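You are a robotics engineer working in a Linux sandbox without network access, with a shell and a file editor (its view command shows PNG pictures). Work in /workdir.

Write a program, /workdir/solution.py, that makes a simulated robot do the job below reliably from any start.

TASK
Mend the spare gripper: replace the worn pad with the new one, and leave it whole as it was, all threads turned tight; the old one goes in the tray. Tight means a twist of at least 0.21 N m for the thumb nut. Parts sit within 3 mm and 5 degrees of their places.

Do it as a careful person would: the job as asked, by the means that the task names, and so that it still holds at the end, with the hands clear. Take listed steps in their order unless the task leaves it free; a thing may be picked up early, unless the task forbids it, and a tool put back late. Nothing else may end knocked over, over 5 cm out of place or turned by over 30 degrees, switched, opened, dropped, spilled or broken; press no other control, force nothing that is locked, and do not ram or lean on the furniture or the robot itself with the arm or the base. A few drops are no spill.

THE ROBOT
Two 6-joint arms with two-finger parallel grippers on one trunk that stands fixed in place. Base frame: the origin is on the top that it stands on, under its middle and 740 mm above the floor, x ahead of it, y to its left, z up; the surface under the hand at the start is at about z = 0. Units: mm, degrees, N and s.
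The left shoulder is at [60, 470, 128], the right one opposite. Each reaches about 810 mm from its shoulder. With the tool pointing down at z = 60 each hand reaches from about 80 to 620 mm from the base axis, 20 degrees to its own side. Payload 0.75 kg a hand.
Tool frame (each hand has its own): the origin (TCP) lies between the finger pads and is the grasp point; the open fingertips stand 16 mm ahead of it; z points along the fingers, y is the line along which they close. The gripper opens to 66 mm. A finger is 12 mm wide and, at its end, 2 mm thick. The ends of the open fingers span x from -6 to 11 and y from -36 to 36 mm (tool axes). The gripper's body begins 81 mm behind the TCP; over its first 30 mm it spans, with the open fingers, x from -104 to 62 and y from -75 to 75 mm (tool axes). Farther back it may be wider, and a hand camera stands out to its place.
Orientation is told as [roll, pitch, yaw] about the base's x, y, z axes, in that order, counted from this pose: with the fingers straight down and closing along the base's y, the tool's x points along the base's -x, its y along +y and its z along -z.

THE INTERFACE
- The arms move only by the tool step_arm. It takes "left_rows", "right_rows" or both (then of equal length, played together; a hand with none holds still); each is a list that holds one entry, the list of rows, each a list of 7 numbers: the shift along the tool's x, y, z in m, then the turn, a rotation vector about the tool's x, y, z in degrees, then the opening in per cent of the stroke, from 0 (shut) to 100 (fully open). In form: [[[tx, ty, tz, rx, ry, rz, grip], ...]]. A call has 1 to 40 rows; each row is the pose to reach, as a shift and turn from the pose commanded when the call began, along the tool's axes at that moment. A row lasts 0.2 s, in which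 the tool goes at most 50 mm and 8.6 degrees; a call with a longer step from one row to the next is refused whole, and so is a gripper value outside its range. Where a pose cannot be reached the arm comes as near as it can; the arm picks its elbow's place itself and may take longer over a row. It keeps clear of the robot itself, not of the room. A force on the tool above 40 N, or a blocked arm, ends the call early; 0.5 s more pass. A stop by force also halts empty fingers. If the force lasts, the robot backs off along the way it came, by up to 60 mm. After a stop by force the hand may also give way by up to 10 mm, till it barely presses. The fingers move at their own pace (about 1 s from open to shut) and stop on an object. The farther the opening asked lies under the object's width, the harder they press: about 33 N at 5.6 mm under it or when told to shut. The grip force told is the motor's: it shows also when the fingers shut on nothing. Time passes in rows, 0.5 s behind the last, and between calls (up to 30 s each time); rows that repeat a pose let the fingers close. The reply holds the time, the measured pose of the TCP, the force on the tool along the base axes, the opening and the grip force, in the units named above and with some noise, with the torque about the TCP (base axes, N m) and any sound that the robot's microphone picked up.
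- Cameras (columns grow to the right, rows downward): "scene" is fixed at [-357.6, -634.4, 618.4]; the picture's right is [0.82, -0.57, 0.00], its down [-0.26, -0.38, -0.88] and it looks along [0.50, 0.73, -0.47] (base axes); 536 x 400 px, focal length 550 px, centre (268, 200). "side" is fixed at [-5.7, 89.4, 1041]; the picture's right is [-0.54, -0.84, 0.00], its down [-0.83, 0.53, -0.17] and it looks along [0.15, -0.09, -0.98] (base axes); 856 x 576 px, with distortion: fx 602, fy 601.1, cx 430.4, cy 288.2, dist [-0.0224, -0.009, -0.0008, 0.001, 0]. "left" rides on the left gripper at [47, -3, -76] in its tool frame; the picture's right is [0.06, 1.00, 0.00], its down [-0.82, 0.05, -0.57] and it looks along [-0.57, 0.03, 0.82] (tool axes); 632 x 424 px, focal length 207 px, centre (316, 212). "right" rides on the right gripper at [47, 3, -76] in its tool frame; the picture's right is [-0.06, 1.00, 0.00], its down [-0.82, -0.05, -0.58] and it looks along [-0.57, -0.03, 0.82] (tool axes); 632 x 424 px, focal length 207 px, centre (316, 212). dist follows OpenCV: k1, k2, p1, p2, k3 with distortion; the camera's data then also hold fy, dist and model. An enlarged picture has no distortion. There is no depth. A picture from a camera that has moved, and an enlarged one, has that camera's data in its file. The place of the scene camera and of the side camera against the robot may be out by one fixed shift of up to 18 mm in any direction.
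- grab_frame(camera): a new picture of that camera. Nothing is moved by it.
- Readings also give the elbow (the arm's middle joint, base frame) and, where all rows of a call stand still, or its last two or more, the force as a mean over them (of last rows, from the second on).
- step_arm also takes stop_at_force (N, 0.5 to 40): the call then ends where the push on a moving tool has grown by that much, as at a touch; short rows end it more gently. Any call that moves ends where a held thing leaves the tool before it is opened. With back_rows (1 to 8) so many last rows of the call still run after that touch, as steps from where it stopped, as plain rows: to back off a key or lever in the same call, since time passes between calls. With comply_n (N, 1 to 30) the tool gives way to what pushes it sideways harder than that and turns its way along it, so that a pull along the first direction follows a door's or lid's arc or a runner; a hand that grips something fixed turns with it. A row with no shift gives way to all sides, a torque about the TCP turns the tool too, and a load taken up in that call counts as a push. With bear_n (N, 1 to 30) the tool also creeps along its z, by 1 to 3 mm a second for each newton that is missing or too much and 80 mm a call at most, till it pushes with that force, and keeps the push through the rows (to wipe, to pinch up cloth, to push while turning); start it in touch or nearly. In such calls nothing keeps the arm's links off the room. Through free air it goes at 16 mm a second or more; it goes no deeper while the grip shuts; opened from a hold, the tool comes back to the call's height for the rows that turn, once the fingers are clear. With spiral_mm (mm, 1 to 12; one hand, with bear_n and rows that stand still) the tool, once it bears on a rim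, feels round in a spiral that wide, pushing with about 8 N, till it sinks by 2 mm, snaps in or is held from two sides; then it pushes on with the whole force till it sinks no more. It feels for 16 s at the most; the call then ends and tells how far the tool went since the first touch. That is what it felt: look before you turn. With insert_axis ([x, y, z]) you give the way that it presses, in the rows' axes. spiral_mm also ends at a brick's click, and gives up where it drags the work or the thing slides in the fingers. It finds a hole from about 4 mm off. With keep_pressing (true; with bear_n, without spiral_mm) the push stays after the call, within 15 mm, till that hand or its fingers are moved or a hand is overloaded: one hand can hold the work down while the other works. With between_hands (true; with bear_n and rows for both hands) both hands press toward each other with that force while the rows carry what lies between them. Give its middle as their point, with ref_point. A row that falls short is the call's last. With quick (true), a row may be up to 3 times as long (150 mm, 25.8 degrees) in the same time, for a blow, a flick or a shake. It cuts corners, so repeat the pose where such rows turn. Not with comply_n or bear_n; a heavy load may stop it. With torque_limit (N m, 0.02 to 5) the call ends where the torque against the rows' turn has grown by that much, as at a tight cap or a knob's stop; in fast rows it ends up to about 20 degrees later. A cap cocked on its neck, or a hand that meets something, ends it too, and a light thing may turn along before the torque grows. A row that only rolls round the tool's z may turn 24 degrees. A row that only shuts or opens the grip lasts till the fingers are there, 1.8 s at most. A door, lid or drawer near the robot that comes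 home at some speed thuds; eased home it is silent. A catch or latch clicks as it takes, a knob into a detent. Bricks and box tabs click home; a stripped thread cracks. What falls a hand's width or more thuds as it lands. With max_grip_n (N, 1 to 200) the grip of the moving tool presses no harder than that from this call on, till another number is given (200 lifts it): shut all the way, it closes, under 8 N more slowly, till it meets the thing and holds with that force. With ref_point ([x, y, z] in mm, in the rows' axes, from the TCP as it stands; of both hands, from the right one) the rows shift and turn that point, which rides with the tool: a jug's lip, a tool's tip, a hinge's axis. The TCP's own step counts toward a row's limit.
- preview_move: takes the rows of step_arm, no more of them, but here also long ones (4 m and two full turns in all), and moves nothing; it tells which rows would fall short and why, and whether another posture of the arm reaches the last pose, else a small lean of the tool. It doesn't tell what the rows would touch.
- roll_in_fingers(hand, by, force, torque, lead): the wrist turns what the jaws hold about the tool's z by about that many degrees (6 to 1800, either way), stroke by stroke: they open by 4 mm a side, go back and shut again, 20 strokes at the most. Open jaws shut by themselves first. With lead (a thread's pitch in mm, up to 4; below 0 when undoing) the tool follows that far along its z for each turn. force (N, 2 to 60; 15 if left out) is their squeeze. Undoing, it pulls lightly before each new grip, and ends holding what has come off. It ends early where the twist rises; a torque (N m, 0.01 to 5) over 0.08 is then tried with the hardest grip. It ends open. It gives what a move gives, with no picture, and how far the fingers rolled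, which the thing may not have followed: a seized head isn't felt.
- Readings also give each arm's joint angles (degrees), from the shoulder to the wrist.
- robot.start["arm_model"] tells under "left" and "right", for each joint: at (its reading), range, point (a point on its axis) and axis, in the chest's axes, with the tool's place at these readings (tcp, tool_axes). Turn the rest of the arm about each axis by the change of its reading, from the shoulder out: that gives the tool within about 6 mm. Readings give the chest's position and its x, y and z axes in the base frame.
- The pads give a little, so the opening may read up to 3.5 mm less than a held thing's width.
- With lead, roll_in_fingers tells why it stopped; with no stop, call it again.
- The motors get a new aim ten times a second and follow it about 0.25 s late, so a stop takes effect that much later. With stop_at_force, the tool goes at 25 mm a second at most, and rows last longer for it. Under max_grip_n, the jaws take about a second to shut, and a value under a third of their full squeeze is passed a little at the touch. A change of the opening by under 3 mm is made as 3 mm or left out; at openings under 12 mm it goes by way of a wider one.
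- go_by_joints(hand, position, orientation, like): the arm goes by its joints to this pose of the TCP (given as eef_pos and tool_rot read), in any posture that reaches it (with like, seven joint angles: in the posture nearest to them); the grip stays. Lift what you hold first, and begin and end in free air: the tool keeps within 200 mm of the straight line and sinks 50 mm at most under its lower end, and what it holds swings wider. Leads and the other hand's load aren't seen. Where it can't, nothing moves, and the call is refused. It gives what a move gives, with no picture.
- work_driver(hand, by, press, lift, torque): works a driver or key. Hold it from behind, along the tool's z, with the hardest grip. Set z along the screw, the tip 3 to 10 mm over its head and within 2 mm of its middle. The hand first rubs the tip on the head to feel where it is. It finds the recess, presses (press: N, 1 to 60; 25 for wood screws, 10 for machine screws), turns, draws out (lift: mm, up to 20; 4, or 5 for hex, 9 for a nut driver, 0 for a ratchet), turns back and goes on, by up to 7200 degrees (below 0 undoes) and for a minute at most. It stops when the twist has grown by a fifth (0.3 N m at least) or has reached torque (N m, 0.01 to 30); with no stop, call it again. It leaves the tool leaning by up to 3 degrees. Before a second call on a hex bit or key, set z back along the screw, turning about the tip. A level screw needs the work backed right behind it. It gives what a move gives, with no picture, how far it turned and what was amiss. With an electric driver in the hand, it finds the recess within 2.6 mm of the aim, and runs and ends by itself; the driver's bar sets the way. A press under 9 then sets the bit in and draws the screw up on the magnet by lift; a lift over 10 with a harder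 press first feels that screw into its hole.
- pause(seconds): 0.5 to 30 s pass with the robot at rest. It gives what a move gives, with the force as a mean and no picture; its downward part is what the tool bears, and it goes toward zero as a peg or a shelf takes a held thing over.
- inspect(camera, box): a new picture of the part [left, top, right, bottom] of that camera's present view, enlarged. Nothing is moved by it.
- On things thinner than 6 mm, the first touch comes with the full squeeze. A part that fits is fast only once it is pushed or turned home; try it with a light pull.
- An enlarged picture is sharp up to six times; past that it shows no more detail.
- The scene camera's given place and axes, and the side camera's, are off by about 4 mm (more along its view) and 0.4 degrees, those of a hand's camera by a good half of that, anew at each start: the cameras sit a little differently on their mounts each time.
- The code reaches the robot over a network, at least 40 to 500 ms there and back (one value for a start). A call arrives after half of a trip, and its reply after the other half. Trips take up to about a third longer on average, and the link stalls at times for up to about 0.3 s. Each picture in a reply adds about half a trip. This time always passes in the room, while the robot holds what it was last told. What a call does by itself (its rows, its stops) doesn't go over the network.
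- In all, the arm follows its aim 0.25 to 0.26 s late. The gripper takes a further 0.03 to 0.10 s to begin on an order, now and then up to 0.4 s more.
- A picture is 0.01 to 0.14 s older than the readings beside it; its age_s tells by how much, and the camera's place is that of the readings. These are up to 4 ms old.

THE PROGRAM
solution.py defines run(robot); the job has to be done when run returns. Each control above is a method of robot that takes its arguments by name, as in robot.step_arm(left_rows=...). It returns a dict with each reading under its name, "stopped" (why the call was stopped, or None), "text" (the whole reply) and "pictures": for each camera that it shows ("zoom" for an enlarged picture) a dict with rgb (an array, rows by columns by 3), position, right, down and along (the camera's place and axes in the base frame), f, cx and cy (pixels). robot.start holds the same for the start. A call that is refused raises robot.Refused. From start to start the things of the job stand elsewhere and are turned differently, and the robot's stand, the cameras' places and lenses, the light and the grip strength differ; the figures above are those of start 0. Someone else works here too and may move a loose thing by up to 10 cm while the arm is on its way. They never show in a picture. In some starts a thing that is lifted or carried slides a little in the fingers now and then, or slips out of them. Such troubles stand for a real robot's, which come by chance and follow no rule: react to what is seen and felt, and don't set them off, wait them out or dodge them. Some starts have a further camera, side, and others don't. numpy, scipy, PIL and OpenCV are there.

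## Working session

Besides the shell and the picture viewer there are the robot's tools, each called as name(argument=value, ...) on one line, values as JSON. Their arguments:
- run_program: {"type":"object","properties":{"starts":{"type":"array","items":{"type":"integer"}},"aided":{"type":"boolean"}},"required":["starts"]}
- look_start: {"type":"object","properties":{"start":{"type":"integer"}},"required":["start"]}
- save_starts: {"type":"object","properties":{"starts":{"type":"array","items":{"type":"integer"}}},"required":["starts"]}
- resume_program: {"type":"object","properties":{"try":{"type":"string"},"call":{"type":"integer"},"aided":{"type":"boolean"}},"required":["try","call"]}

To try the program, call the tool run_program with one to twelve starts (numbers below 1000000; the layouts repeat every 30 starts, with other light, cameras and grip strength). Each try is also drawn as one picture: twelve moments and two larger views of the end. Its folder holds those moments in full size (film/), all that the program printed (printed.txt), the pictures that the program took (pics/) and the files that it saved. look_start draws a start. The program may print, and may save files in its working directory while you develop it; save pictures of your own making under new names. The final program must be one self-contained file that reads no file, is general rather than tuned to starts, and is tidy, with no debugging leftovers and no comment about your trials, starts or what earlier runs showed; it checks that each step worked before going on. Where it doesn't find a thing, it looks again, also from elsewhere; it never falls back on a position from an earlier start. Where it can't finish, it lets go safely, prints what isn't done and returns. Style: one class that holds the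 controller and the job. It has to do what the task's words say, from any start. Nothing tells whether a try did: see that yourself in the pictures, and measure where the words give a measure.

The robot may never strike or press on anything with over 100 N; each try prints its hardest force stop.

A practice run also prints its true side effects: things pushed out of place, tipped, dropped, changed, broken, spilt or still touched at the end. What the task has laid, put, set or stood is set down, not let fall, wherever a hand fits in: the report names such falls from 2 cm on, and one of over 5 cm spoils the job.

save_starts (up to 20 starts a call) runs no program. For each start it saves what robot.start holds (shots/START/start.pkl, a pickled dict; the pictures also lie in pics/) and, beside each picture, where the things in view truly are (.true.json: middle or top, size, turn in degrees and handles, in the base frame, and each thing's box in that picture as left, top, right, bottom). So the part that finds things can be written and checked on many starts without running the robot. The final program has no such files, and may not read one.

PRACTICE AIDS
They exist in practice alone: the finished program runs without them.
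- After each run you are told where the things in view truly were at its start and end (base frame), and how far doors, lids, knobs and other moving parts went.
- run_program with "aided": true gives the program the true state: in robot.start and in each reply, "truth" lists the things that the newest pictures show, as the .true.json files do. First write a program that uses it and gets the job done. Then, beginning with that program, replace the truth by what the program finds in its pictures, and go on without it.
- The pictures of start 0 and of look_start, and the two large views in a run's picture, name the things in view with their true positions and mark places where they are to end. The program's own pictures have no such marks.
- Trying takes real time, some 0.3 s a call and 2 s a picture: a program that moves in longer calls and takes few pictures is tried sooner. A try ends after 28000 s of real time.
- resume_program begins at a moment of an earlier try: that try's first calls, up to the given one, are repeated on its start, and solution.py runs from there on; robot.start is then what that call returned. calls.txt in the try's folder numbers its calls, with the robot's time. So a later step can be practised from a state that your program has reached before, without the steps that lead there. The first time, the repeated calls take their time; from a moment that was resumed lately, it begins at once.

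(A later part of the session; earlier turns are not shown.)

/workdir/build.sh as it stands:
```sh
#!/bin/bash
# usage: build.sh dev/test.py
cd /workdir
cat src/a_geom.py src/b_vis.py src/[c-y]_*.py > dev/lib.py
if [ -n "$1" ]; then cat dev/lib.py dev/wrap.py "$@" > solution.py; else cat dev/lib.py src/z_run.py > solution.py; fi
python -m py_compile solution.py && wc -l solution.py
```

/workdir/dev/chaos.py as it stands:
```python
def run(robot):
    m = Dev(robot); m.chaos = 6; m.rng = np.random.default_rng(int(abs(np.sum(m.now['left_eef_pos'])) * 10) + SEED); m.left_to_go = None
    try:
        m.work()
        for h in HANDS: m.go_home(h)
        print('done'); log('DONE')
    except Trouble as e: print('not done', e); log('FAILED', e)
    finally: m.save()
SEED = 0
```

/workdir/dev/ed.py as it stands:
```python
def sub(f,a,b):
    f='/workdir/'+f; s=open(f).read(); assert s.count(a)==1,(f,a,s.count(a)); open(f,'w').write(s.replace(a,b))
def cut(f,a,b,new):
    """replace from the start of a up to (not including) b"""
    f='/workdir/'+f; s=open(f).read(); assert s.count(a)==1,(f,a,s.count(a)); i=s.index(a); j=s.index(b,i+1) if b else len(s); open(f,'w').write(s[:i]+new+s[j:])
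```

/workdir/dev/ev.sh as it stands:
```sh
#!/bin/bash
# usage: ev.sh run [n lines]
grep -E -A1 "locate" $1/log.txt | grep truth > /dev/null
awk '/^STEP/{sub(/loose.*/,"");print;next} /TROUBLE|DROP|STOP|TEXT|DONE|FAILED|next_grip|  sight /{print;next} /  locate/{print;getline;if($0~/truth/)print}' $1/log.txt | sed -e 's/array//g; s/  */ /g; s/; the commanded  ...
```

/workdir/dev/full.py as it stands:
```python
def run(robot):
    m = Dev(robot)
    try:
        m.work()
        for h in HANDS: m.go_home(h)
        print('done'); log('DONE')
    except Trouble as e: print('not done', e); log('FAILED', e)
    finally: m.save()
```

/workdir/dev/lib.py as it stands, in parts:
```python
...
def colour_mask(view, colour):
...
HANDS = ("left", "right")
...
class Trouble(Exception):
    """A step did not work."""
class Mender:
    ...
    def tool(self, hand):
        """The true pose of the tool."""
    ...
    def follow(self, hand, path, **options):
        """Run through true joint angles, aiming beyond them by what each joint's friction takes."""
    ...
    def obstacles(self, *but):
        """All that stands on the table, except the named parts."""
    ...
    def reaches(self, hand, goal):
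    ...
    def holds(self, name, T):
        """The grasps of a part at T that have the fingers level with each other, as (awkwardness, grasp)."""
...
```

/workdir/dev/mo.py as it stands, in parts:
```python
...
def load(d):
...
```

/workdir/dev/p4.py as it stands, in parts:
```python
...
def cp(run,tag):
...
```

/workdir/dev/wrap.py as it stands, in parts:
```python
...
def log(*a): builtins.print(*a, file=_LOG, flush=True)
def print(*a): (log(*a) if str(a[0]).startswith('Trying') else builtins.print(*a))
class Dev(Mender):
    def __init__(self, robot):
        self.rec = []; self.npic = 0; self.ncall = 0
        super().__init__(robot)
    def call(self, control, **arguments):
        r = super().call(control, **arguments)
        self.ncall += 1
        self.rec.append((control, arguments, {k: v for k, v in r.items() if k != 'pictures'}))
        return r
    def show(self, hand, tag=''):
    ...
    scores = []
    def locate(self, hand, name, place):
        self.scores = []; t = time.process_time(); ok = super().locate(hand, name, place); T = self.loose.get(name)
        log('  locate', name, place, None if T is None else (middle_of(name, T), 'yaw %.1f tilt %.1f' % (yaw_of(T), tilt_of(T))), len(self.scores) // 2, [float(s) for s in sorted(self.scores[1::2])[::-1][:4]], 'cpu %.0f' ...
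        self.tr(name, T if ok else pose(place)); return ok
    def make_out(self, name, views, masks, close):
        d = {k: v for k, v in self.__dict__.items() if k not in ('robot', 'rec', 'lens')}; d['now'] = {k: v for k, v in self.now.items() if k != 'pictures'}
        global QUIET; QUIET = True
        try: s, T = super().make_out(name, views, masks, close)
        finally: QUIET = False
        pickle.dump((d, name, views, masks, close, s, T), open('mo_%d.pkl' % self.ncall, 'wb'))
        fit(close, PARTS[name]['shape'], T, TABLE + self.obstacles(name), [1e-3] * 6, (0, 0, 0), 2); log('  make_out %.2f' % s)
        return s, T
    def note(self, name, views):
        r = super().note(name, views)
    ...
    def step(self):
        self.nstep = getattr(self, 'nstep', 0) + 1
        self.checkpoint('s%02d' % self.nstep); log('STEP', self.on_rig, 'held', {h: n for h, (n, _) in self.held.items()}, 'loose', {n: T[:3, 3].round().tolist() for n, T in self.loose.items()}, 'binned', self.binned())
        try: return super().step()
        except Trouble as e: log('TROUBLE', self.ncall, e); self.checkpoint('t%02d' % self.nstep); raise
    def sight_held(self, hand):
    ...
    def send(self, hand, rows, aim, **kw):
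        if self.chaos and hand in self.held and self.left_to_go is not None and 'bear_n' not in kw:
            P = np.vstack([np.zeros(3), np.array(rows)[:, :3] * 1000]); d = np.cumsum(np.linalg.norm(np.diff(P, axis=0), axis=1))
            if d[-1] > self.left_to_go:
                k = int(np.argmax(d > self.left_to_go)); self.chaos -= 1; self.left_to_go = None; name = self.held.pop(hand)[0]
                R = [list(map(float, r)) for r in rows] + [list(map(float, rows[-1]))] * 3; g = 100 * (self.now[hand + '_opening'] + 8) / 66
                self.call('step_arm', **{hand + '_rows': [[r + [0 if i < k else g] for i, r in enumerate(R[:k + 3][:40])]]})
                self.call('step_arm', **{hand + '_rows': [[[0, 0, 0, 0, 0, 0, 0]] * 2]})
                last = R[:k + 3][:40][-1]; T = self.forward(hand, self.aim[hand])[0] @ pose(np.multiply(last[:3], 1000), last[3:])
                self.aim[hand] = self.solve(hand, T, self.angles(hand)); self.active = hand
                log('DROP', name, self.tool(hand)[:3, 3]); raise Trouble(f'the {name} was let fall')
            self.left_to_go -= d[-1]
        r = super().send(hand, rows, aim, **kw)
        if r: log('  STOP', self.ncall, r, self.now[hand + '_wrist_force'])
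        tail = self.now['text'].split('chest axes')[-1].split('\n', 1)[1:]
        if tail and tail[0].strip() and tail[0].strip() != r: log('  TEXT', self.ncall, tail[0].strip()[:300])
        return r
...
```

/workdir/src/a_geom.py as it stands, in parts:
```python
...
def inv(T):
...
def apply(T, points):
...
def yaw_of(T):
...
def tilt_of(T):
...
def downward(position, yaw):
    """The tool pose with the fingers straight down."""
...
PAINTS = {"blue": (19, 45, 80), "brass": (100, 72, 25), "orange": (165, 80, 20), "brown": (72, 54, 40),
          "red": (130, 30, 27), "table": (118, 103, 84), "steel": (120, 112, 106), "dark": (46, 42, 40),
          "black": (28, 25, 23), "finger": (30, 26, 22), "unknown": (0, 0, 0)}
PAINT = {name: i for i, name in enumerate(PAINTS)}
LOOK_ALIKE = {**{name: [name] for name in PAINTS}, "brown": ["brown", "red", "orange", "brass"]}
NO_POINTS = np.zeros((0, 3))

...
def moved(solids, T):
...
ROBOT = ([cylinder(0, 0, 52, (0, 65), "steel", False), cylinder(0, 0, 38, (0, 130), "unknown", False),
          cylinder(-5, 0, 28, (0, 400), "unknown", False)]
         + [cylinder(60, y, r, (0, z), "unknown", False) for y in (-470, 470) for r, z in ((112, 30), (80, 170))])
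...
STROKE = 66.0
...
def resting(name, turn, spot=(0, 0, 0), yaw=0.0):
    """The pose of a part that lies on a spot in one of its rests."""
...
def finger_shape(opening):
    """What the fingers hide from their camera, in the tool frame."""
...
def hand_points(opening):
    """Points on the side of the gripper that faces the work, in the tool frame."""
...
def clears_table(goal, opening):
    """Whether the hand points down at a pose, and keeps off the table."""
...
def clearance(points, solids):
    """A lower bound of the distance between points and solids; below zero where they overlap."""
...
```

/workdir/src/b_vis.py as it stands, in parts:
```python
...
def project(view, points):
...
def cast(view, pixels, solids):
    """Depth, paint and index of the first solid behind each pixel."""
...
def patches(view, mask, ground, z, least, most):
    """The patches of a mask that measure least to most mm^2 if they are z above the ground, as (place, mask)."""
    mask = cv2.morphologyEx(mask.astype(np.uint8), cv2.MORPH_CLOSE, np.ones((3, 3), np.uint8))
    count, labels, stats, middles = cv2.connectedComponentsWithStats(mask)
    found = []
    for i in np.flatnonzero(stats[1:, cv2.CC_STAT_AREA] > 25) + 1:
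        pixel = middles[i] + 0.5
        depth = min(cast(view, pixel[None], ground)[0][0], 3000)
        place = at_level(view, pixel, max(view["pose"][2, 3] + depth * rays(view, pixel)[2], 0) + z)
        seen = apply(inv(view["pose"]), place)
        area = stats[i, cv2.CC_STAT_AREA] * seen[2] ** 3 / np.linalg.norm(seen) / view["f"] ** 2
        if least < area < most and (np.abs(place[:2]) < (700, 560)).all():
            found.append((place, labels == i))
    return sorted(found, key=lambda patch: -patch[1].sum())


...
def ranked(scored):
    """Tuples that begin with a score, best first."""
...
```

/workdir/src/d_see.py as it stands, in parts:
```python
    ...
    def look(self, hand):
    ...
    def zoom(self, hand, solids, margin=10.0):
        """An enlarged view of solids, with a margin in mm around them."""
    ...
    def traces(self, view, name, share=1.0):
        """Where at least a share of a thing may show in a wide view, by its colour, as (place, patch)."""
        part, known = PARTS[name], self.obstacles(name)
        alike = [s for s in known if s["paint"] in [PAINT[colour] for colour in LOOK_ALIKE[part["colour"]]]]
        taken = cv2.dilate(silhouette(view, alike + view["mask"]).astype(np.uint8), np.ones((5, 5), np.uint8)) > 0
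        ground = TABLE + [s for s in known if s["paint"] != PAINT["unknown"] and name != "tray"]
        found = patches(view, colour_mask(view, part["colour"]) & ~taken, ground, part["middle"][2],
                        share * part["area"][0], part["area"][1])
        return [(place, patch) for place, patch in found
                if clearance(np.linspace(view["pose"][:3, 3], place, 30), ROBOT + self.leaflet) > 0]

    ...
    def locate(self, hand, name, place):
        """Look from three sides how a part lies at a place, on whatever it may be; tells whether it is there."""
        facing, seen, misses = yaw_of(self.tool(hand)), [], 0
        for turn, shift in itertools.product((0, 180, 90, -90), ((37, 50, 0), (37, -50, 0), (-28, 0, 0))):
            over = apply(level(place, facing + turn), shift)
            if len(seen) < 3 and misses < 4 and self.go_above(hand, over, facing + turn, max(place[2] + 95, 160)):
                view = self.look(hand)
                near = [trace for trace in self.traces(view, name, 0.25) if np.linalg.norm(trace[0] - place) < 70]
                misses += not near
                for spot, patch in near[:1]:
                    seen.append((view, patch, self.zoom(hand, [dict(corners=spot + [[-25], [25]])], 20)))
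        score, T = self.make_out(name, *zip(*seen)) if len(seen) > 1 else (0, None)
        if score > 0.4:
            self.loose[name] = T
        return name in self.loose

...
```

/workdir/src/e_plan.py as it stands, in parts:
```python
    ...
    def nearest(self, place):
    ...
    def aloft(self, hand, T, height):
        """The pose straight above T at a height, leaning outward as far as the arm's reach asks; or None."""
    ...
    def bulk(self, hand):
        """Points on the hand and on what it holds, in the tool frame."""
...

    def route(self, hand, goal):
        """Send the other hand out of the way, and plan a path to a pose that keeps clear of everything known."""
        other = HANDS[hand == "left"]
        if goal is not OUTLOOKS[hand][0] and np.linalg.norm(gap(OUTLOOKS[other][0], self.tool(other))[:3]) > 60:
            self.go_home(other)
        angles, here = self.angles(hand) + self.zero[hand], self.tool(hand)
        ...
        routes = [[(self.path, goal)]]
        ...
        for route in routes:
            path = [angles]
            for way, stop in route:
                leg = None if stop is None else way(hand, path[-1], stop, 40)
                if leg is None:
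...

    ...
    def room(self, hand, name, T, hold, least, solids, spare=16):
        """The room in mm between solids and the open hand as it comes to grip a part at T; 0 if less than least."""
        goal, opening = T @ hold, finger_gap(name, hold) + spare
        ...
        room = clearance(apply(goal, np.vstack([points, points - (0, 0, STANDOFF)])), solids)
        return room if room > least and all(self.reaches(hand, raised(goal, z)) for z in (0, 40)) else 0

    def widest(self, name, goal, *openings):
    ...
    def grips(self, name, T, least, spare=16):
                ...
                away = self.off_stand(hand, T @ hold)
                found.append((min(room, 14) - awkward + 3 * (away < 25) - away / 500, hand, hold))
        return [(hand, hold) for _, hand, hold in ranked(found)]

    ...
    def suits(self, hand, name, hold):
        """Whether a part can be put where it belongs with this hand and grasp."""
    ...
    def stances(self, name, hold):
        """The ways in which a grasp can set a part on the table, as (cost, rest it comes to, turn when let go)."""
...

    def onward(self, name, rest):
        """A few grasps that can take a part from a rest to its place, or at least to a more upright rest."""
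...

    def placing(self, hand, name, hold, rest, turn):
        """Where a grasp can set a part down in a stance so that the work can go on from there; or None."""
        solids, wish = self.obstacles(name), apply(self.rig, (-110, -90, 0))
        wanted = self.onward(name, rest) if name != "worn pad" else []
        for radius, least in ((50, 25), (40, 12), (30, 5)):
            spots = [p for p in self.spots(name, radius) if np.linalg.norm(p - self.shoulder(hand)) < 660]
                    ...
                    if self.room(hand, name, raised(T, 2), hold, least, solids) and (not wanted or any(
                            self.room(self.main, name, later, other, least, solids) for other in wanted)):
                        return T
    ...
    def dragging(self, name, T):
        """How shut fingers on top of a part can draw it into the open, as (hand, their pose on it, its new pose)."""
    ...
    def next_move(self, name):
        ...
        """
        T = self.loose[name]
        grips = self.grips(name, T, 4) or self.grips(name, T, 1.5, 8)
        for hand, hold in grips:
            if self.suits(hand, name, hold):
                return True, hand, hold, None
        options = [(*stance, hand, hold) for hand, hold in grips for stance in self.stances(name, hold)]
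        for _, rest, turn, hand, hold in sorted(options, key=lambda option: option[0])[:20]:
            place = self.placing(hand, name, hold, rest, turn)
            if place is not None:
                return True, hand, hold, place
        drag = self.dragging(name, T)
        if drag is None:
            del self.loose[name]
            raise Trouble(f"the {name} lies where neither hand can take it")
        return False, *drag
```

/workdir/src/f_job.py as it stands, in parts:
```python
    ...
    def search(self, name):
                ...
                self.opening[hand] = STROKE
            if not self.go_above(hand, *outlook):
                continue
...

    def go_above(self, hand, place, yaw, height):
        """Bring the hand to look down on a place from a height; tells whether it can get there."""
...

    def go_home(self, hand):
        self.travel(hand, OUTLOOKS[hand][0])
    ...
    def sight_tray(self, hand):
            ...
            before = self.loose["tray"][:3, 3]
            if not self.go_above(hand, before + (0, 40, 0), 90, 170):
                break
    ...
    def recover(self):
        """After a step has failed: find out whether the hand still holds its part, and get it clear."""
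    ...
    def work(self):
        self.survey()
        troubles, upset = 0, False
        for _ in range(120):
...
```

```bash
cd /workdir/dev; python - <<'E'
from p4 import *
d,name,*_,T=pickle.load(open('../runs/021_start2/mo_87.pkl','rb')); m=load(d)
sol=m.obstacles(name)
for a,h in m.holds(name,T):
    g=T@h; P=hand_points(38); P=apply(g,P)
    print('%.1f'%a,'z',g[:3,2],'x',g[:3,0],clears_table(g,38),['%.1f'%clearance(P,[s]) for s in ROBOT[:3]],'%.1f'%clearance(P,sol[3:]),[m.reaches(hh,g) for hh in HANDS])
print(m.loose['tray'][:3,3])
E
```

```text
3.1 z [-0.01  0.05 -1.  ] x [ 0.22 -0.97 -0.05] True ['-11.3', '-23.6', '-25.3'] 44.4 [False, False]
3.1 z [-0.01  0.05 -1.  ] x [-0.22  0.97  0.05] True ['-12.7', '-35.1', '-25.1'] 44.3 [False, False]
4.9 z [ 0.05 -0.2  -0.98] x [ 0.21 -0.95  0.21] True ['-18.3', '-33.9', '-24.8'] 48.1 [False, False]
4.9 z [ 0.05 -0.2  -0.98] x [-0.21  0.95 -0.21] True ['-19.7', '-35.5', '-25.5'] 50.3 [False, False]
6.1 z [-0.07  0.3  -0.95] x [-0.21  0.93  0.31] True ['-6.6', '-20.9', '-12.5'] 33.5 [False, True]
6.1 z [-0.07  0.3  -0.95] x [ 0.21 -0.93 -0.31] True ['-3.4', '-9.9', '-24.7'] 34.3 [False, True]
7.9 z [ 0.1  -0.44 -0.89] x [ 0.2  -0.87  0.45] True ['-23.9', '-34.0', '-27.4'] 32.0 [False, False]
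7.9 z [ 0.1  -0.44 -0.89] x [-0.2   0.87 -0.45] True ['-25.1', '-33.3', '-25.7'] 32.7 [False, False]
9.1 z [-0.12  0.53 -0.84] x [ 0.18 -0.82 -0.55] True ['-1.7', '3.5', '-10.4'] 24.1 [False, True]
9.1 z [-0.12  0.53 -0.84] x [-0.18  0.82  0.55] True ['-6.7', '2.2', '13.3'] 3.9 [False, True]
10.9 z [ 0.15 -0.65 -0.74] x [ 0.16 -0.73  0.67] False ['-31.8', '-34.3', '-26.3'] 24.4 [True, False]
10.9 z [ 0.15 -0.65 -0.74] x [-0.16  0.73 -0.67] True ['-32.2', '-32.7', '-25.0'] 25.1 [True, False]
12.1 z [-0.16  0.73 -0.67] x [-0.15  0.65  0.74] False ['-6.1', '7.9', '19.3'] 3.8 [False, True]
12.1 z [-0.16  0.73 -0.67] x [ 0.15 -0.65 -0.74] True ['-2.1', '11.9', '23.3'] 14.6 [False, True]
[ 157.45 -181.81    0.  ]
```

```bash
cd /workdir/dev; python - <<'E'
from ed import *
sub('src/e_plan.py','''        """The room in mm between solids and the open hand as it comes to grip a part at T; 0 if less than least."""''',
'''        """How many mm more than least the open hand keeps from solids as it comes to grip a part at T; or 0."""''')
sub('src/e_plan.py','''solids)
        return room if room > least and all(''','''solids) - least
        return room if room > 0 and all(''')
sub('src/e_plan.py','min(room, 14) - awkward','min(room, 10) - awkward')
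cut('src/e_plan.py','    def onward(','    def placing(','''    def worker(self, name):
        """The hand that is nearest to where a part belongs."""
        return self.nearest(self.loose["tray"][:3, 3]) if name == "worn pad" and "tray" in self.loose else self.main

    def onward(self, name, rest):
        """A few grasps that can take a part from a rest to its place, or at least to a more upright rest."""
        holds = (hold for _, hold in self.holds(name, resting(name, rest)) if self.suits(self.worker(name), name, hold)
                 or any(cost < tilt_of(rest) - 15 for cost, *_ in self.stances(name, hold)))
        return list(itertools.islice(holds, 6))

''')
sub('src/e_plan.py','''        solids, wish = self.obstacles(name), apply(self.rig, (-110, -90, 0))
        wanted = self.onward(name, rest) if name != "worn pad" else []
''','''        solids, wish, wanted = self.obstacles(name), apply(self.rig, (-110, -90, 0)), self.onward(name, rest)
''')
sub('src/e_plan.py','self.room(self.main, name, later, other','self.room(self.worker(name), name, later, other')
cut('src/e_plan.py','''        T = self.loose[name]
        grips = self.grips(name, T, 4)''',None,'''        T = self.loose[name]
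        for least, spare in ((4, 16), (1.5, 8), (-3, 8)):
            drag = self.dragging(name, T) if least < 0 else None
            if drag is not None:
                return False, *drag
            grips = self.grips(name, T, least, spare)
            for hand, hold in grips:
                if self.suits(hand, name, hold):
                    return True, hand, hold, None
            options = [(*stance, hand, hold) for hand, hold in grips for stance in self.stances(name, hold)]
            for _, rest, turn, hand, hold in sorted(options, key=lambda option: option[0])[:12]:
                place = self.placing(hand, name, hold, rest, turn)
                if place is not None:
                    return True, hand, hold, place
        del self.loose[name]
        raise Trouble(f"the {name} lies where neither hand can take it")
''')
E
cd ..; ./build.sh dev/chaos.py; cd dev; python p4.py
```

```text
1833 solution.py
021_start2 | nut | [ 33.08 -48.25  13.95] | 87.0 | grip r lean 48 -> [ 300. -200.] tilt 90 lean 45 (8s) | grip r lean 45 -> [ 300. -160.] tilt 10 lean 35 (1s) | grip r lean 0 (1s)
021_start25 | nut | [  83.65 -145.15    5.5 ] | 180.0 | grip r lean 30 -> [ 100. -180.] tilt 100 lean 50 (2s) | grip r lean 30 -> [ 100. -180.] tilt 20 lean 40 (0s) | grip r lean 0 (1s)
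021_start23 | worn pad | [110.22  15.84  12.51] | 91.0 | DRAG r lean 15 -> [92. 83.] tilt 91 lean 15 (0s) | grip l lean 29 -> [100.  80.] tilt 90 lean 30 (4s) | grip r lean 0 (0s)
021_start28 | keeper | [ 179.66 -225.01    5.  ] | 0.0 | DRAG r lean 0 -> [ 180. -155.] tilt 0 lean 0 (0s) | grip r lean 15 (0s)
021_start27 | nut | [203.75 -69.81   5.5 ] | 180.0 | grip r lean 30 -> [ 300. -200.] tilt 100 lean 50 (1s) | grip r lean 15 -> [ 300. -200.] tilt 43 lean 32 (1s) | grip r lean 13 -> [ 260. -280.] tilt 0 lean 30 (1s) | grip r lean 0 (1s)
```

```bash
cd /workdir/dev; python - <<'E'
from ed import *
sub('dev/wrap.py','''        self.ncall += 1
''','''        self.ncall += 1
        if self.ncall > 1100: log('FAILED too long'); raise TooLong
''')
sub('dev/wrap.py','class Dev(Mender):','class TooLong(Exception): pass\nclass Dev(Mender):')
for f in ('dev/full.py','dev/chaos.py'): sub(f,'except Trouble as e','except (Trouble, TooLong) as e')
sub('dev/chaos.py','m.chaos = 6','m.chaos = 5')
E
cd ..; ./build.sh dev/chaos.py
```

```text
1835 solution.py
```

run_program(starts=[2,23,25,26,27,28], aided=true)

```text
start 2: the program ran to its end; ended at 2129 s after 1101 calls; force stops 0; side effects: none; picture: runs/022_start2/film.png
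truly, at the start (base frame, mm): finger pad middle [270.0, 124.0, 88.0], turned 90.0 degrees; pad keeper middle [270.0, 162.0, 93.0], turned 90.0 degrees; new pad middle [135.0, 52.0, 26.0], turned -46.0 degrees; pad keeper middle [270.0, -22.0, 93.0], turned -90.0 degrees; thumb nut middle [270.0, 168.0, 107.0], turned -90.0 degrees; thumb nut middle [270.0, -28.0, 107.0], turned -90.0 degrees; worn pad middle [270.0, 16.0, 88.0], turned -90.0 degrees; scrap tray top [151.0, -179.0, 4.0], turned -89.0 degrees; leaflet middle [469.0, -28.0, 133.0], turned -91.0 degrees; tray middle [151.0, -179.0, 15.0], turned -89.0 degrees
truly, at the end (base frame, mm): finger pad middle [270.0, 124.0, 88.0], turned 90.0 degrees; pad keeper middle [270.0, 162.0, 93.0], turned 90.0 degrees; new pad middle [135.0, 52.0, 26.0], turned -46.0 degrees; pad keeper middle [270.0, -22.0, 93.0], turned -90.0 degrees; thumb nut middle [270.0, 168.0, 107.0], turned -90.0 degrees; thumb nut middle [18.0, -68.0, 9.0], turned 68.0 degrees; worn pad middle [270.0, 16.0, 88.0], turned -90.0 degrees; scrap tray top [151.0, -179.0, 4.0], turned -89.0 degrees; tray middle [151.0, -179.0, 15.0], turned -89.0 degrees
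not done

start 23: the program ran to its end; ended at 2305 s after 1101 calls; force stops 0; side effects: none; picture: runs/022_start23/film.png
truly, at the start (base frame, mm): finger pad middle [220.0, 74.0, 88.0], turned 90.0 degrees; pad keeper middle [220.0, 112.0, 93.0], turned 90.0 degrees; new pad middle [254.0, 256.0, 26.0], turned 156.0 degrees; pad keeper middle [220.0, -72.0, 93.0], turned -90.0 degrees; thumb nut middle [220.0, 118.0, 107.0], turned -90.0 degrees; thumb nut middle [220.0, -78.0, 107.0], turned -90.0 degrees; worn pad middle [220.0, -34.0, 88.0], turned -90.0 degrees; scrap tray top [256.0, -242.0, 4.0], turned -112.0 degrees; leaflet middle [493.0, -7.0, 133.0], turned -105.0 degrees; tray middle [256.0, -242.0, 15.0], turned -112.0 degrees
truly, at the end (base frame, mm): finger pad middle [220.0, 74.0, 88.0], turned 90.0 degrees; pad keeper middle [220.0, 112.0, 93.0], turned 90.0 degrees; new pad middle [254.0, 256.0, 26.0], turned 156.0 degrees; pad keeper middle [104.0, -166.0, 5.0], turned -89.0 degrees; thumb nut middle [220.0, 118.0, 107.0], turned -97.0 degrees; thumb nut middle [168.0, -372.0, 9.0], turned 50.0 degrees; worn pad middle [260.0, -243.0, 21.0], turned 157.0 degrees; scrap tray top [260.0, -244.0, 4.0], turned -111.0 degrees; tray middle [260.0, -244.0, 15.0], turned -111.0 degrees
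not done

start 25: the program ran to its end; ended at 2224 s after 970 calls; force stops 0; side effects: none; picture: runs/022_start25/film.png
truly, at the start (base frame, mm): finger pad middle [270.0, 24.0, 88.0], turned 90.0 degrees; pad keeper middle [270.0, 62.0, 93.0], turned 90.0 degrees; new pad middle [200.0, 182.0, 26.0], turned 144.0 degrees; pad keeper middle [270.0, -122.0, 93.0], turned -90.0 degrees; thumb nut middle [270.0, 68.0, 107.0], turned -90.0 degrees; thumb nut middle [270.0, -128.0, 107.0], turned -90.0 degrees; worn pad middle [270.0, -84.0, 88.0], turned -90.0 degrees; scrap tray top [190.0, -258.0, 4.0], turned -99.0 degrees; leaflet middle [553.0, -78.0, 133.0], turned -87.0 degrees; tray middle [190.0, -258.0, 15.0], turned -99.0 degrees
truly, at the end (base frame, mm): finger pad middle [270.0, 24.0, 88.0], turned 90.0 degrees; pad keeper middle [270.0, 62.0, 93.0], turned 90.0 degrees; new pad middle [200.0, 182.0, 26.0], turned 144.0 degrees; pad keeper middle [59.0, -199.0, 5.0], turned 29.0 degrees; thumb nut middle [270.0, 68.0, 107.0], turned -90.0 degrees; thumb nut middle [82.0, -147.0, 9.0], turned 110.0 degrees; worn pad middle [188.0, -274.0, 24.0], turned 79.0 degrees; scrap tray top [191.0, -259.0, 4.0], turned -100.0 degrees; tray middle [191.0, -259.0, 15.0], turned -100.0 degrees; leaflet middle [553.0, -78.0, 133.0], turned -87.0 degrees
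not done the worn pad was not found

start 26: the program ran to its end; ended at 1899 s after 997 calls; force stops 0; side effects: none; picture: runs/022_start26/film.png
truly, at the start (base frame, mm): finger pad middle [270.0, 74.0, 88.0], turned 90.0 degrees; pad keeper middle [270.0, 112.0, 93.0], turned 90.0 degrees; new pad middle [145.0, 111.0, 26.0], turned -116.0 degrees; pad keeper middle [270.0, -72.0, 93.0], turned -90.0 degrees; thumb nut middle [270.0, 118.0, 107.0], turned -90.0 degrees; thumb nut middle [270.0, -78.0, 107.0], turned -90.0 degrees; worn pad middle [270.0, -34.0, 88.0], turned -90.0 degrees; scrap tray top [266.0, -256.0, 4.0], turned -116.0 degrees; tray middle [266.0, -256.0, 15.0], turned -116.0 degrees; leaflet middle [560.0, -27.0, 133.0], turned -83.0 degrees
truly, at the end (base frame, mm): finger pad middle [270.0, 74.0, 88.0], turned 90.0 degrees; pad keeper middle [270.0, 112.0, 93.0], turned 90.0 degrees; new pad middle [145.0, 111.0, 26.0], turned -116.0 degrees; pad keeper middle [126.0, -224.0, 5.0], turned -89.0 degrees; thumb nut middle [270.0, 118.0, 107.0], turned -90.0 degrees; thumb nut middle [165.0, -159.0, 9.0], turned 106.0 degrees; worn pad middle [262.0, -253.0, 21.0], turned 154.0 degrees; scrap tray top [266.0, -256.0, 4.0], turned -116.0 degrees; tray middle [266.0, -256.0, 15.0], turned -116.0 degrees; leaflet middle [560.0, -27.0, 133.0], turned -83.0 degrees
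not done the worn pad was not found

start 27: the program ran to its end; ended at 2142 s after 1064 calls; force stops 0; side effects: none; picture: runs/022_start27/film.png
truly, at the start (base frame, mm): finger pad middle [270.0, 74.0, 88.0], turned 90.0 degrees; pad keeper middle [270.0, 112.0, 93.0], turned 90.0 degrees; new pad middle [273.0, 290.0, 26.0], turned 121.0 degrees; pad keeper middle [270.0, -72.0, 93.0], turned -90.0 degrees; thumb nut middle [270.0, 118.0, 107.0], turned -90.0 degrees; thumb nut middle [270.0, -78.0, 107.0], turned -90.0 degrees; worn pad middle [270.0, -34.0, 88.0], turned -90.0 degrees; scrap tray top [139.0, -204.0, 4.0], turned -52.0 degrees; tray middle [139.0, -204.0, 15.0], turned -52.0 degrees; leaflet middle [548.0, -53.0, 133.0], turned -72.0 degrees
truly, at the end (base frame, mm): finger pad middle [270.0, 74.0, 88.0], turned 90.0 degrees; pad keeper middle [270.0, 112.0, 93.0], turned 90.0 degrees; new pad middle [273.0, 290.0, 26.0], turned 121.0 degrees; pad keeper middle [252.0, -274.0, 5.0], turned 134.0 degrees; thumb nut middle [270.0, 118.0, 107.0], turned -90.0 degrees; thumb nut middle [102.0, -82.0, 12.0], turned 100.0 degrees; worn pad middle [144.0, -202.0, 30.0], turned 38.0 degrees; scrap tray top [139.0, -204.0, 4.0], turned -52.0 degrees; tray middle [139.0, -204.0, 15.0], turned -52.0 degrees; leaflet middle [548.0, -53.0, 133.0], turned -72.0 degrees
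not done the worn pad was not found

start 28: the program ran to its end; ended at 2120 s after 1038 calls; force stops 0; side effects: none; picture: runs/022_start28/film.png
truly, at the start (base frame, mm): finger pad middle [270.0, -26.0, 88.0], turned 90.0 degrees; pad keeper middle [270.0, 12.0, 93.0], turned 90.0 degrees; new pad middle [214.0, 157.0, 26.0], turned -88.0 degrees; pad keeper middle [270.0, -172.0, 93.0], turned -90.0 degrees; thumb nut middle [270.0, 18.0, 107.0], turned -90.0 degrees; thumb nut middle [270.0, -178.0, 107.0], turned -90.0 degrees; worn pad middle [270.0, -134.0, 88.0], turned -90.0 degrees; scrap tray top [240.0, -358.0, 4.0], turned -86.0 degrees; leaflet middle [453.0, -207.0, 133.0], turned -89.0 degrees; tray middle [240.0, -358.0, 15.0], turned -86.0 degrees
truly, at the end (base frame, mm): finger pad middle [270.0, -26.0, 88.0], turned 90.0 degrees; pad keeper middle [270.0, 12.0, 93.0], turned 90.0 degrees; new pad middle [214.0, 157.0, 26.0], turned -88.0 degrees; pad keeper middle [180.0, -219.0, 5.0], turned -102.0 degrees; thumb nut middle [270.0, 18.0, 107.0], turned -90.0 degrees; thumb nut middle [141.0, -245.0, 9.0], turned 32.0 degrees; worn pad middle [242.0, -363.0, 30.0], turned 4.0 degrees; scrap tray top [240.0, -358.0, 4.0], turned -86.0 degrees; leaflet middle [453.0, -207.0, 133.0], turned -89.0 degrees; tray middle [240.0, -358.0, 15.0], turned -86.0 degrees
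not done the worn pad was not found
```

```bash
cd /workdir/dev; python - <<'E'
from mo import *
fs=sorted(glob.glob('../runs/021_start23/mo_*.pkl'),key=lambda f:int(f.split('_')[-1][:-4]))
ims=[]
for f in fs[2:8]:
    d,name,views,masks,close,s,T=pickle.load(open(f,'rb'))
    v=views[0]; im=np.clip(v['rgb'][:,:,::-1]*1.4,0,255).astype(np.uint8).copy(); m=colour_mask(v,'brown')
    cs,_=cv2.findContours(m.astype(np.uint8),cv2.RETR_LIST,cv2.CHAIN_APPROX_NONE); cv2.drawContours(im,cs,-1,(255,255,0),1)
    cs,_=cv2.findContours(masks[0].astype(np.uint8),cv2.RETR_LIST,cv2.CHAIN_APPROX_NONE); cv2.drawContours(im,cs,-1,(0,255,0),1)
    ims.append(im[:300,100:560])
cv2.imwrite('/tmp/m.png',np.vstack([np.hstack(ims[:3]),np.hstack(ims[3:6])]))
E
cd ..; for k in 2 23 27 28; do echo == $k; dev/ev.sh runs/022_start$k 400 | grep -v "^STEP" | grep -v "worn pad" | cut -c1-150 | head -26; done
```

```text
== 2
DROP nut [247.4 -33.15 151.38]
TROUBLE 82 the nut was let fall
 locate nut [ 24.71 -68.18 12. ] None 0 [] cpu 0 fit 17
 truth nut [18.0, -68.0, 9.0] 68.0 180 mine-true [ 6.71 -0.18 12. ] yaw -158.0 tilt 0.0
TROUBLE 136 the nut was not found
 locate nut [ 26.16 -67.54 12. ] None 0 [] cpu 0 fit 17
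 truth nut [18.0, -68.0, 9.0] 68.0 180 mine-true [ 8.16 0.46 12. ] yaw -158.0 tilt 0.0
TROUBLE 187 the nut was not found
 locate nut [ 25.7 -67.37 12. ] None 0 [] cpu 0 fit 17
 truth nut [18.0, -68.0, 9.0] 68.0 180 mine-true [ 7.7 0.63 12. ] yaw -158.0 tilt 0.0
TROUBLE 238 the nut was not found
 locate nut [ 25.97 -67.78 12. ] None 0 [] cpu 0 fit 17
 truth nut [18.0, -68.0, 9.0] 68.0 180 mine-true [ 7.97 0.22 12. ] yaw -158.0 tilt 0.0
TROUBLE 289 the nut was not found
 locate nut [ 25.85 -67.5 12. ] None 0 [] cpu 0 fit 17
 truth nut [18.0, -68.0, 9.0] 68.0 180 mine-true [ 7.85 0.5 12. ] yaw -158.0 tilt 0.0
TROUBLE 340 the nut was not found
 locate nut [ 26.01 -67.4 12. ] None 0 [] cpu 0 fit 17
 truth nut [18.0, -68.0, 9.0] 68.0 180 mine-true [ 8.01 0.6 12. ] yaw -158.0 tilt 0.0
TROUBLE 391 the nut was not found
 locate nut [ 25.99 -67.75 12. ] None 0 [] cpu 0 fit 17
 truth nut [18.0, -68.0, 9.0] 68.0 180 mine-true [ 7.99 0.25 12. ] yaw -158.0 tilt 0.0
TROUBLE 442 the nut was not found
 locate nut [ 26.16 -67.79 12. ] None 0 [] cpu 0 fit 17
 truth nut [18.0, -68.0, 9.0] 68.0 180 mine-true [ 8.16 0.21 12. ] yaw -158.0 tilt 0.0
TROUBLE 493 the nut was not found
== 23
DROP nut [ 158.86 -119.65 125.87]
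TROUBLE 69 the nut was let fall
 locate nut [ 161.82 -359.19 12. ] (([ 164.64, -369.94, 6.09]), 'yaw 168.3 tilt 180.0') 24 [0.72, 0.72, 0.71, 0.71] cpu 12 fit 18
 truth nut [168.0, -372.0, 9.0] 50.0 180 mine-true [-3.36 2.06 0.09] yaw 28.3 tilt 180.0
 sight right tray (([ 258.01, -242.69, 3.38]), 'yaw 68.6 tilt 0.0')
 sight right tray (([ 258.25, -242.75, 3.36]), 'yaw 68.7 tilt 0.0')
FAILED too long
FAILED 
== 27
DROP nut [208.07 -61.74 141.56]
TROUBLE 71 the nut was let fall
 locate nut [109.52 -85.88 12. ] (([110.4 , -85.44, 15.18]), 'yaw 10.3 tilt 40.6') 15 [0.86, 0.86, 0.84, 0.76] cpu 8 fit 18
 truth nut [102.0, -82.0, 12.0] 100.0 42 mine-true [ 6.45 -3.35 0.9 ] yaw -179.7 tilt 40.6
 sight right tray (([ 143.43, -208.89, -1.29]), 'yaw 127.9 tilt 0.0')
 sight right tray (([ 144.21, -205.69, 1.67]), 'yaw 127.9 tilt 0.0')
== 28
DROP keeper [ 269.89 -166.42 145.13]
TROUBLE 88 the keeper was let fall
 locate keeper [ 270.27 -177.4 113. ] (([ 270.51, -168.32, 92.29]), 'yaw -1.9 tilt 0.0') 8 [0.82, 0.65, 0.65, 0.61] cpu 6 fit 22
 truth keeper [271.0, -172.0, 93.0] -91.0 0 mine-true [-0.49 3.68 -0.71] yaw -0.9 tilt 0.0
 next_grip keeper right GRIP 0s yaw 90 tilt 0 None
 sight right keeper (([ 270.73, -173.62, 86.91]), 'yaw -2.0 tilt 0.7')
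 next_grip keeper right GRIP 0s yaw 90 tilt 0 None
DROP keeper [ 117.64 -275.81 138.23]
TROUBLE 117 the keeper was let fall
 locate keeper [ 178.93 -217.78 5. ] (([ 178.9 , -215.64, 4.25]), 'yaw -12.2 tilt 0.1') 22 [0.75, 0.75, 0.75, 0.71] cpu 13 fit 25
 truth keeper [180.0, -219.0, 5.0] -102.0 0 mine-true [-1.1 3.36 -0.75] yaw -0.2 tilt 0.1
 sight right tray (([ 237.04, -362.61, -1.11]), 'yaw 93.3 tilt 0.0')
 sight right tray (([ 238.73, -355.29, 4.11]), 'yaw 93.3 tilt 0.0')
```

View /tmp/m.png

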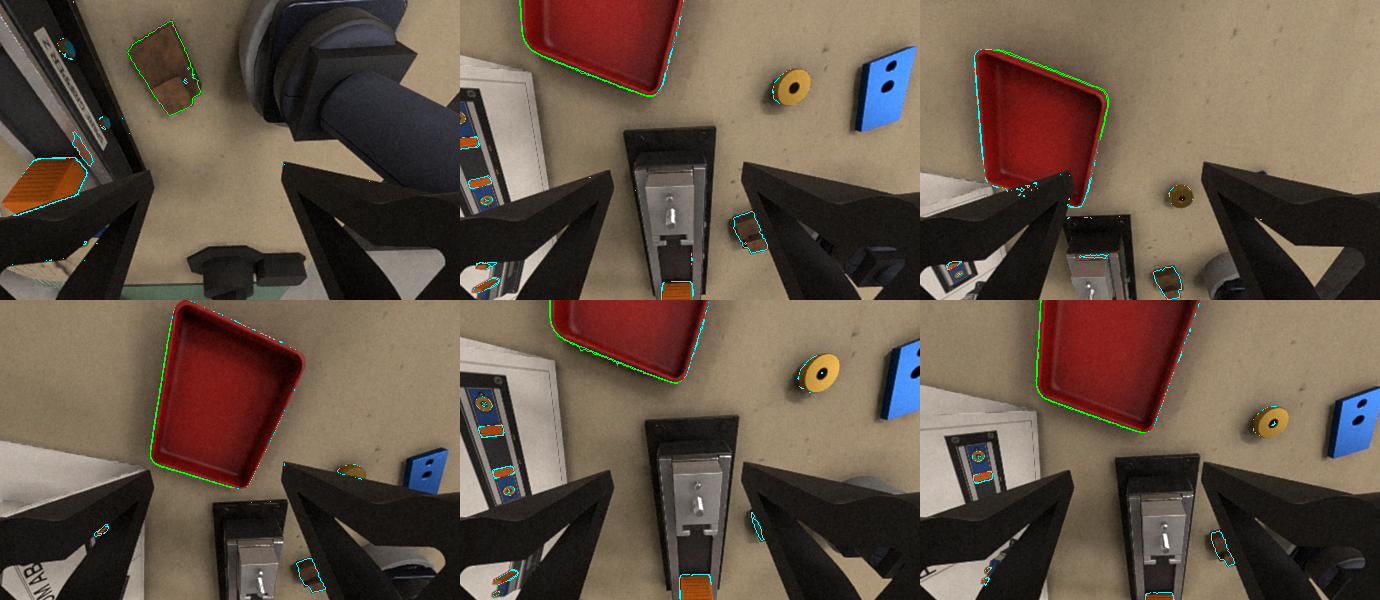

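```bash
cd /workdir/dev; python - <<'E'
from ed import *
sub('src/a_geom.py','''LOOK_ALIKE = {**{name: [name] for name in PAINTS}, "brown": ["brown", "red", "orange", "brass"]}
''','')
sub('src/d_see.py','''        alike = [s for s in known if s["paint"] in [PAINT[colour] for colour in LOOK_ALIKE[part["colour"]]]]
''','''        colours = ("brown", "orange", "brass") if name == "worn pad" else (part["colour"],)
        alike = [s for s in known if s["paint"] in map(PAINT.get, colours)]
''')
sub('src/b_vis.py','''    mask = cv2.morphologyEx(mask.astype(np.uint8), cv2.MORPH_CLOSE, np.ones((3, 3), np.uint8))
''','''    for cleaning in (cv2.MORPH_CLOSE, cv2.MORPH_OPEN):
        mask = cv2.morphologyEx(mask.astype(np.uint8), cleaning, np.ones((3, 3), np.uint8))
''')
cut('src/d_see.py','    def locate(','        score, T = self.make_out','''    def locate(self, hand, name, place):
        """Look from three sides how a part lies at a place, on whatever it may be; tells whether it is there."""
        eyes, seen = [], []
        for T in self.viewpoints(hand, place):
            eye = (T @ self.mount[hand])[:3, 3]
            if len(seen) < 3 and len(eyes) < len(seen) + 2 and all(
                    np.linalg.norm(eye - other) > 70 for other in eyes) and self.go_to(hand, T):
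                eyes.append(eye)
                view = self.look(hand)
                near = [trace for trace in self.traces(view, name, 0.25) if np.linalg.norm(trace[0] - place) < 70]
                for spot, patch in near[:1]:
                    seen.append((view, patch, self.zoom(hand, [dict(corners=spot + [[-25], [25]])], 20)))
''')
sub('src/e_plan.py','''    def route(self, hand, goal):''','''    def over(self, hand, place, yaw, height):
        """The pose that looks down on a place from a height, if the hand has room there; or None."""
        T = self.aloft(hand, downward(place * (1, 1, 0), yaw), height)
        return T if T is not None and clearance(apply(T, self.bulk(hand)), self.obstacles()) > 20 else None

    def viewpoints(self, hand, place):
        """Tool poses that give the hand's camera a clear sight of a place, best first."""
        found, around, shifts = [], place + 22 * np.vstack([np.eye(3)[:2], -np.eye(3)[:2]]), range(-120, 121, 30)
        for turn, x, y in itertools.product((0, 180, 90, -90), shifts, shifts):
            T = self.over(hand, place + (x, y, 0), yaw_of(self.tool(hand)) + turn, max(place[2] + 95, 160))
            if T is not None:
                view = dict(self.lens[hand], pose=T @ self.mount[hand])
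                pixels, depths = project(view, around), apply(inv(view["pose"]), around)[:, 2]
                inside = (pixels > 25).all() and (pixels < np.subtract(view["rgb"].shape[1::-1], 25)).all()
                hidden = cast(view, pixels, moved(finger_shape(STROKE), T) + self.obstacles())[0] < depths - 25
                if inside and hidden.sum() < 3:
                    away = np.linalg.norm((view["pose"][:3, 3] - place)[:2])
                    found.append((-abs(away - 55) - 40 * hidden.sum() - 30 * (turn != 0), T))
        return [T for _, T in ranked(found)]

    def route(self, hand, goal):''')
cut('src/f_job.py','    def go_above(','    def go_home(','''    def go_to(self, hand, goal):
        """Bring the hand to a pose, if there is one and a way to it; tells whether that worked."""
        path = None if goal is None else self.route(hand, goal)
        return path is not None and not (len(path) > 1 and self.follow(hand, path)[0])

''')
sub('src/f_job.py','if not self.go_above(hand, *outlook):','if not self.go_to(hand, self.over(hand, *outlook)):')
sub('src/f_job.py','if not self.go_above(hand, before + (0, 40, 0), 90, 170):','if not self.go_to(hand, self.over(hand, before + (0, 40, 0), 90, 170)):')
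sub('src/e_plan.py','way(hand, path[-1], stop, 40)','way(hand, path[-1], stop, 25 if hand in self.held else 40)')
cut('src/f_job.py','        troubles, upset = 0, False',None,'''        troubles, upset = [], False
        for _ in range(120):
            try:
                if upset:
                    upset = False
                    self.recover()
                if self.step():
                    return
            except Trouble as trouble:
                troubles, upset = troubles + [str(trouble)], True
                if len(troubles) > 25 or troubles[-5:].count(troubles[-1]) == 5 and "slipped" not in troubles[-1]:
                    raise
                print(f"Trying again: {trouble}.")
        raise Trouble("too many steps were needed")
''')
sub('dev/wrap.py',"was let fall')","has slipped (let fall)')")
sub('dev/wrap.py',"self.ncall > 1100","self.ncall > 900")
E
cd ..; ./build.sh dev/chaos.py; cd dev; python - <<'E'
from p4 import *
m=cp('022_start2','s03'); t=time.time()
for place in ([25,-68,12],[110,15,15],[270,-28,110],[335,-28,5]):
    V=m.viewpoints('right',np.array(place,float)); eyes=[]
    for T in V:
        e=(T@m.mount['right'])[:3,3]
        if len(eyes)<4 and all(np.linalg.norm(e-o)>70 for o in eyes): eyes.append(e); print('  ',e-place,'yaw %.0f lean %.0f'%(yaw_of(T),180-tilt_of(T)))
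    print(len(V),time.time()-t)
E
python g7.py 2>&1 | tail -3
```

```text
1855 solution.py
   [ 16.01 -54.21 226.53] yaw -169 lean 0
   [ 54.21  16.01 226.53] yaw -79 lean 0
   [-95.79 -13.99 226.53] yaw -79 lean 0
   [136.01   5.79 226.53] yaw -169 lean 0
68 2.076862335205078
   [ 54.21  16.01 223.53] yaw -79 lean 0
   [-16.01  54.21 223.53] yaw 11 lean 0
   [ 46.01 -84.21 223.53] yaw -169 lean 0
   [-16.01 -35.79 223.53] yaw 11 lean 0
87 4.9242167472839355
   [ 16.01 -54.21 173.53] yaw -169 lean 0
   [ 46.01  35.79 173.53] yaw -169 lean 0
   [-54.21 -16.01 173.53] yaw 101 lean 0
   [-20.45 101.62 174.49] yaw -169 lean 15
174 9.69196629524231
   [ 16.01 -54.21 233.53] yaw -169 lean 0
   [ 46.01  35.79 233.53] yaw -169 lean 0
   [-35.79  46.01 233.53] yaw -79 lean 0
   [  5.92 102.68 236.  ] yaw -168 lean 15
125 14.850552797317505
29 left [1.   1.   1.   0.61 0.59] [ 0.01  0.01 -0.06]   right [0.98 0.98 0.71 0.53 0.48] [ 0.01  0.   -0.02]   
[ 0.    0.01 -0.05] [0.01 0.01 0.06]
[ 0.   -0.01  0.08] [0.01 0.01 0.08]
```

```bash
cd /workdir && ls && wc -l src/*.py dev/*.py && cat build.sh
```

```text
__pycache__
build.sh
dev
gam.py
mont.py
pics
res.sh
runs
shots
solution.py
src
start0
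summ.py
   274 src/a_geom.py
   246 src/b_vis.py
   235 src/c_arm.py
   254 src/d_see.py
   258 src/e_plan.py
   439 src/f_job.py
    35 dev/ba.py
    51 dev/base0.py
     9 dev/chaos.py
    16 dev/e1.py
    39 dev/e2.py
    22 dev/e3.py
    22 dev/e4.py
     5 dev/ed.py
     8 dev/full.py
    39 dev/g1.py
    12 dev/g2.py
    14 dev/g3.py
    15 dev/g4.py
    14 dev/g5.py
    19 dev/g6.py
    12 dev/g7.py
    18 dev/h1.py
    27 dev/lay.py
  1706 dev/lib.py
    18 dev/m1.py
    19 dev/m2.py
    31 dev/m3.py
    30 dev/m4.py
    16 dev/m5.py
    34 dev/m6.py
    27 dev/m7.py
    17 dev/m8.py
    28 dev/m9.py
    22 dev/meas.py
    25 dev/mo.py
    17 dev/n1.py
    24 dev/n2.py
    18 dev/n3.py
    26 dev/p1.py
     9 dev/p2.py
    20 dev/p3.py
    25 dev/p4.py
     6 dev/plot.py
    17 dev/pre.py
    24 dev/rec.py
    12 dev/slips.py
    19 dev/t1.py
    20 dev/t2.py
    32 dev/t3.py
    38 dev/t4.py
    16 dev/t5.py
    19 dev/t6.py
    11 dev/t7.py
    17 dev/t8.py
    18 dev/t9.py
   165 dev/vis0.py
   140 dev/wrap.py
  4749 total
#!/bin/bash
# usage: build.sh dev/test.py
cd /workdir
cat src/a_geom.py src/b_vis.py src/[c-y]_*.py > dev/lib.py
if [ -n "$1" ]; then cat dev/lib.py dev/wrap.py "$@" > solution.py; else cat dev/lib.py src/z_run.py > solution.py; fi
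python -m py_compile solution.py && wc -l solution.py
```

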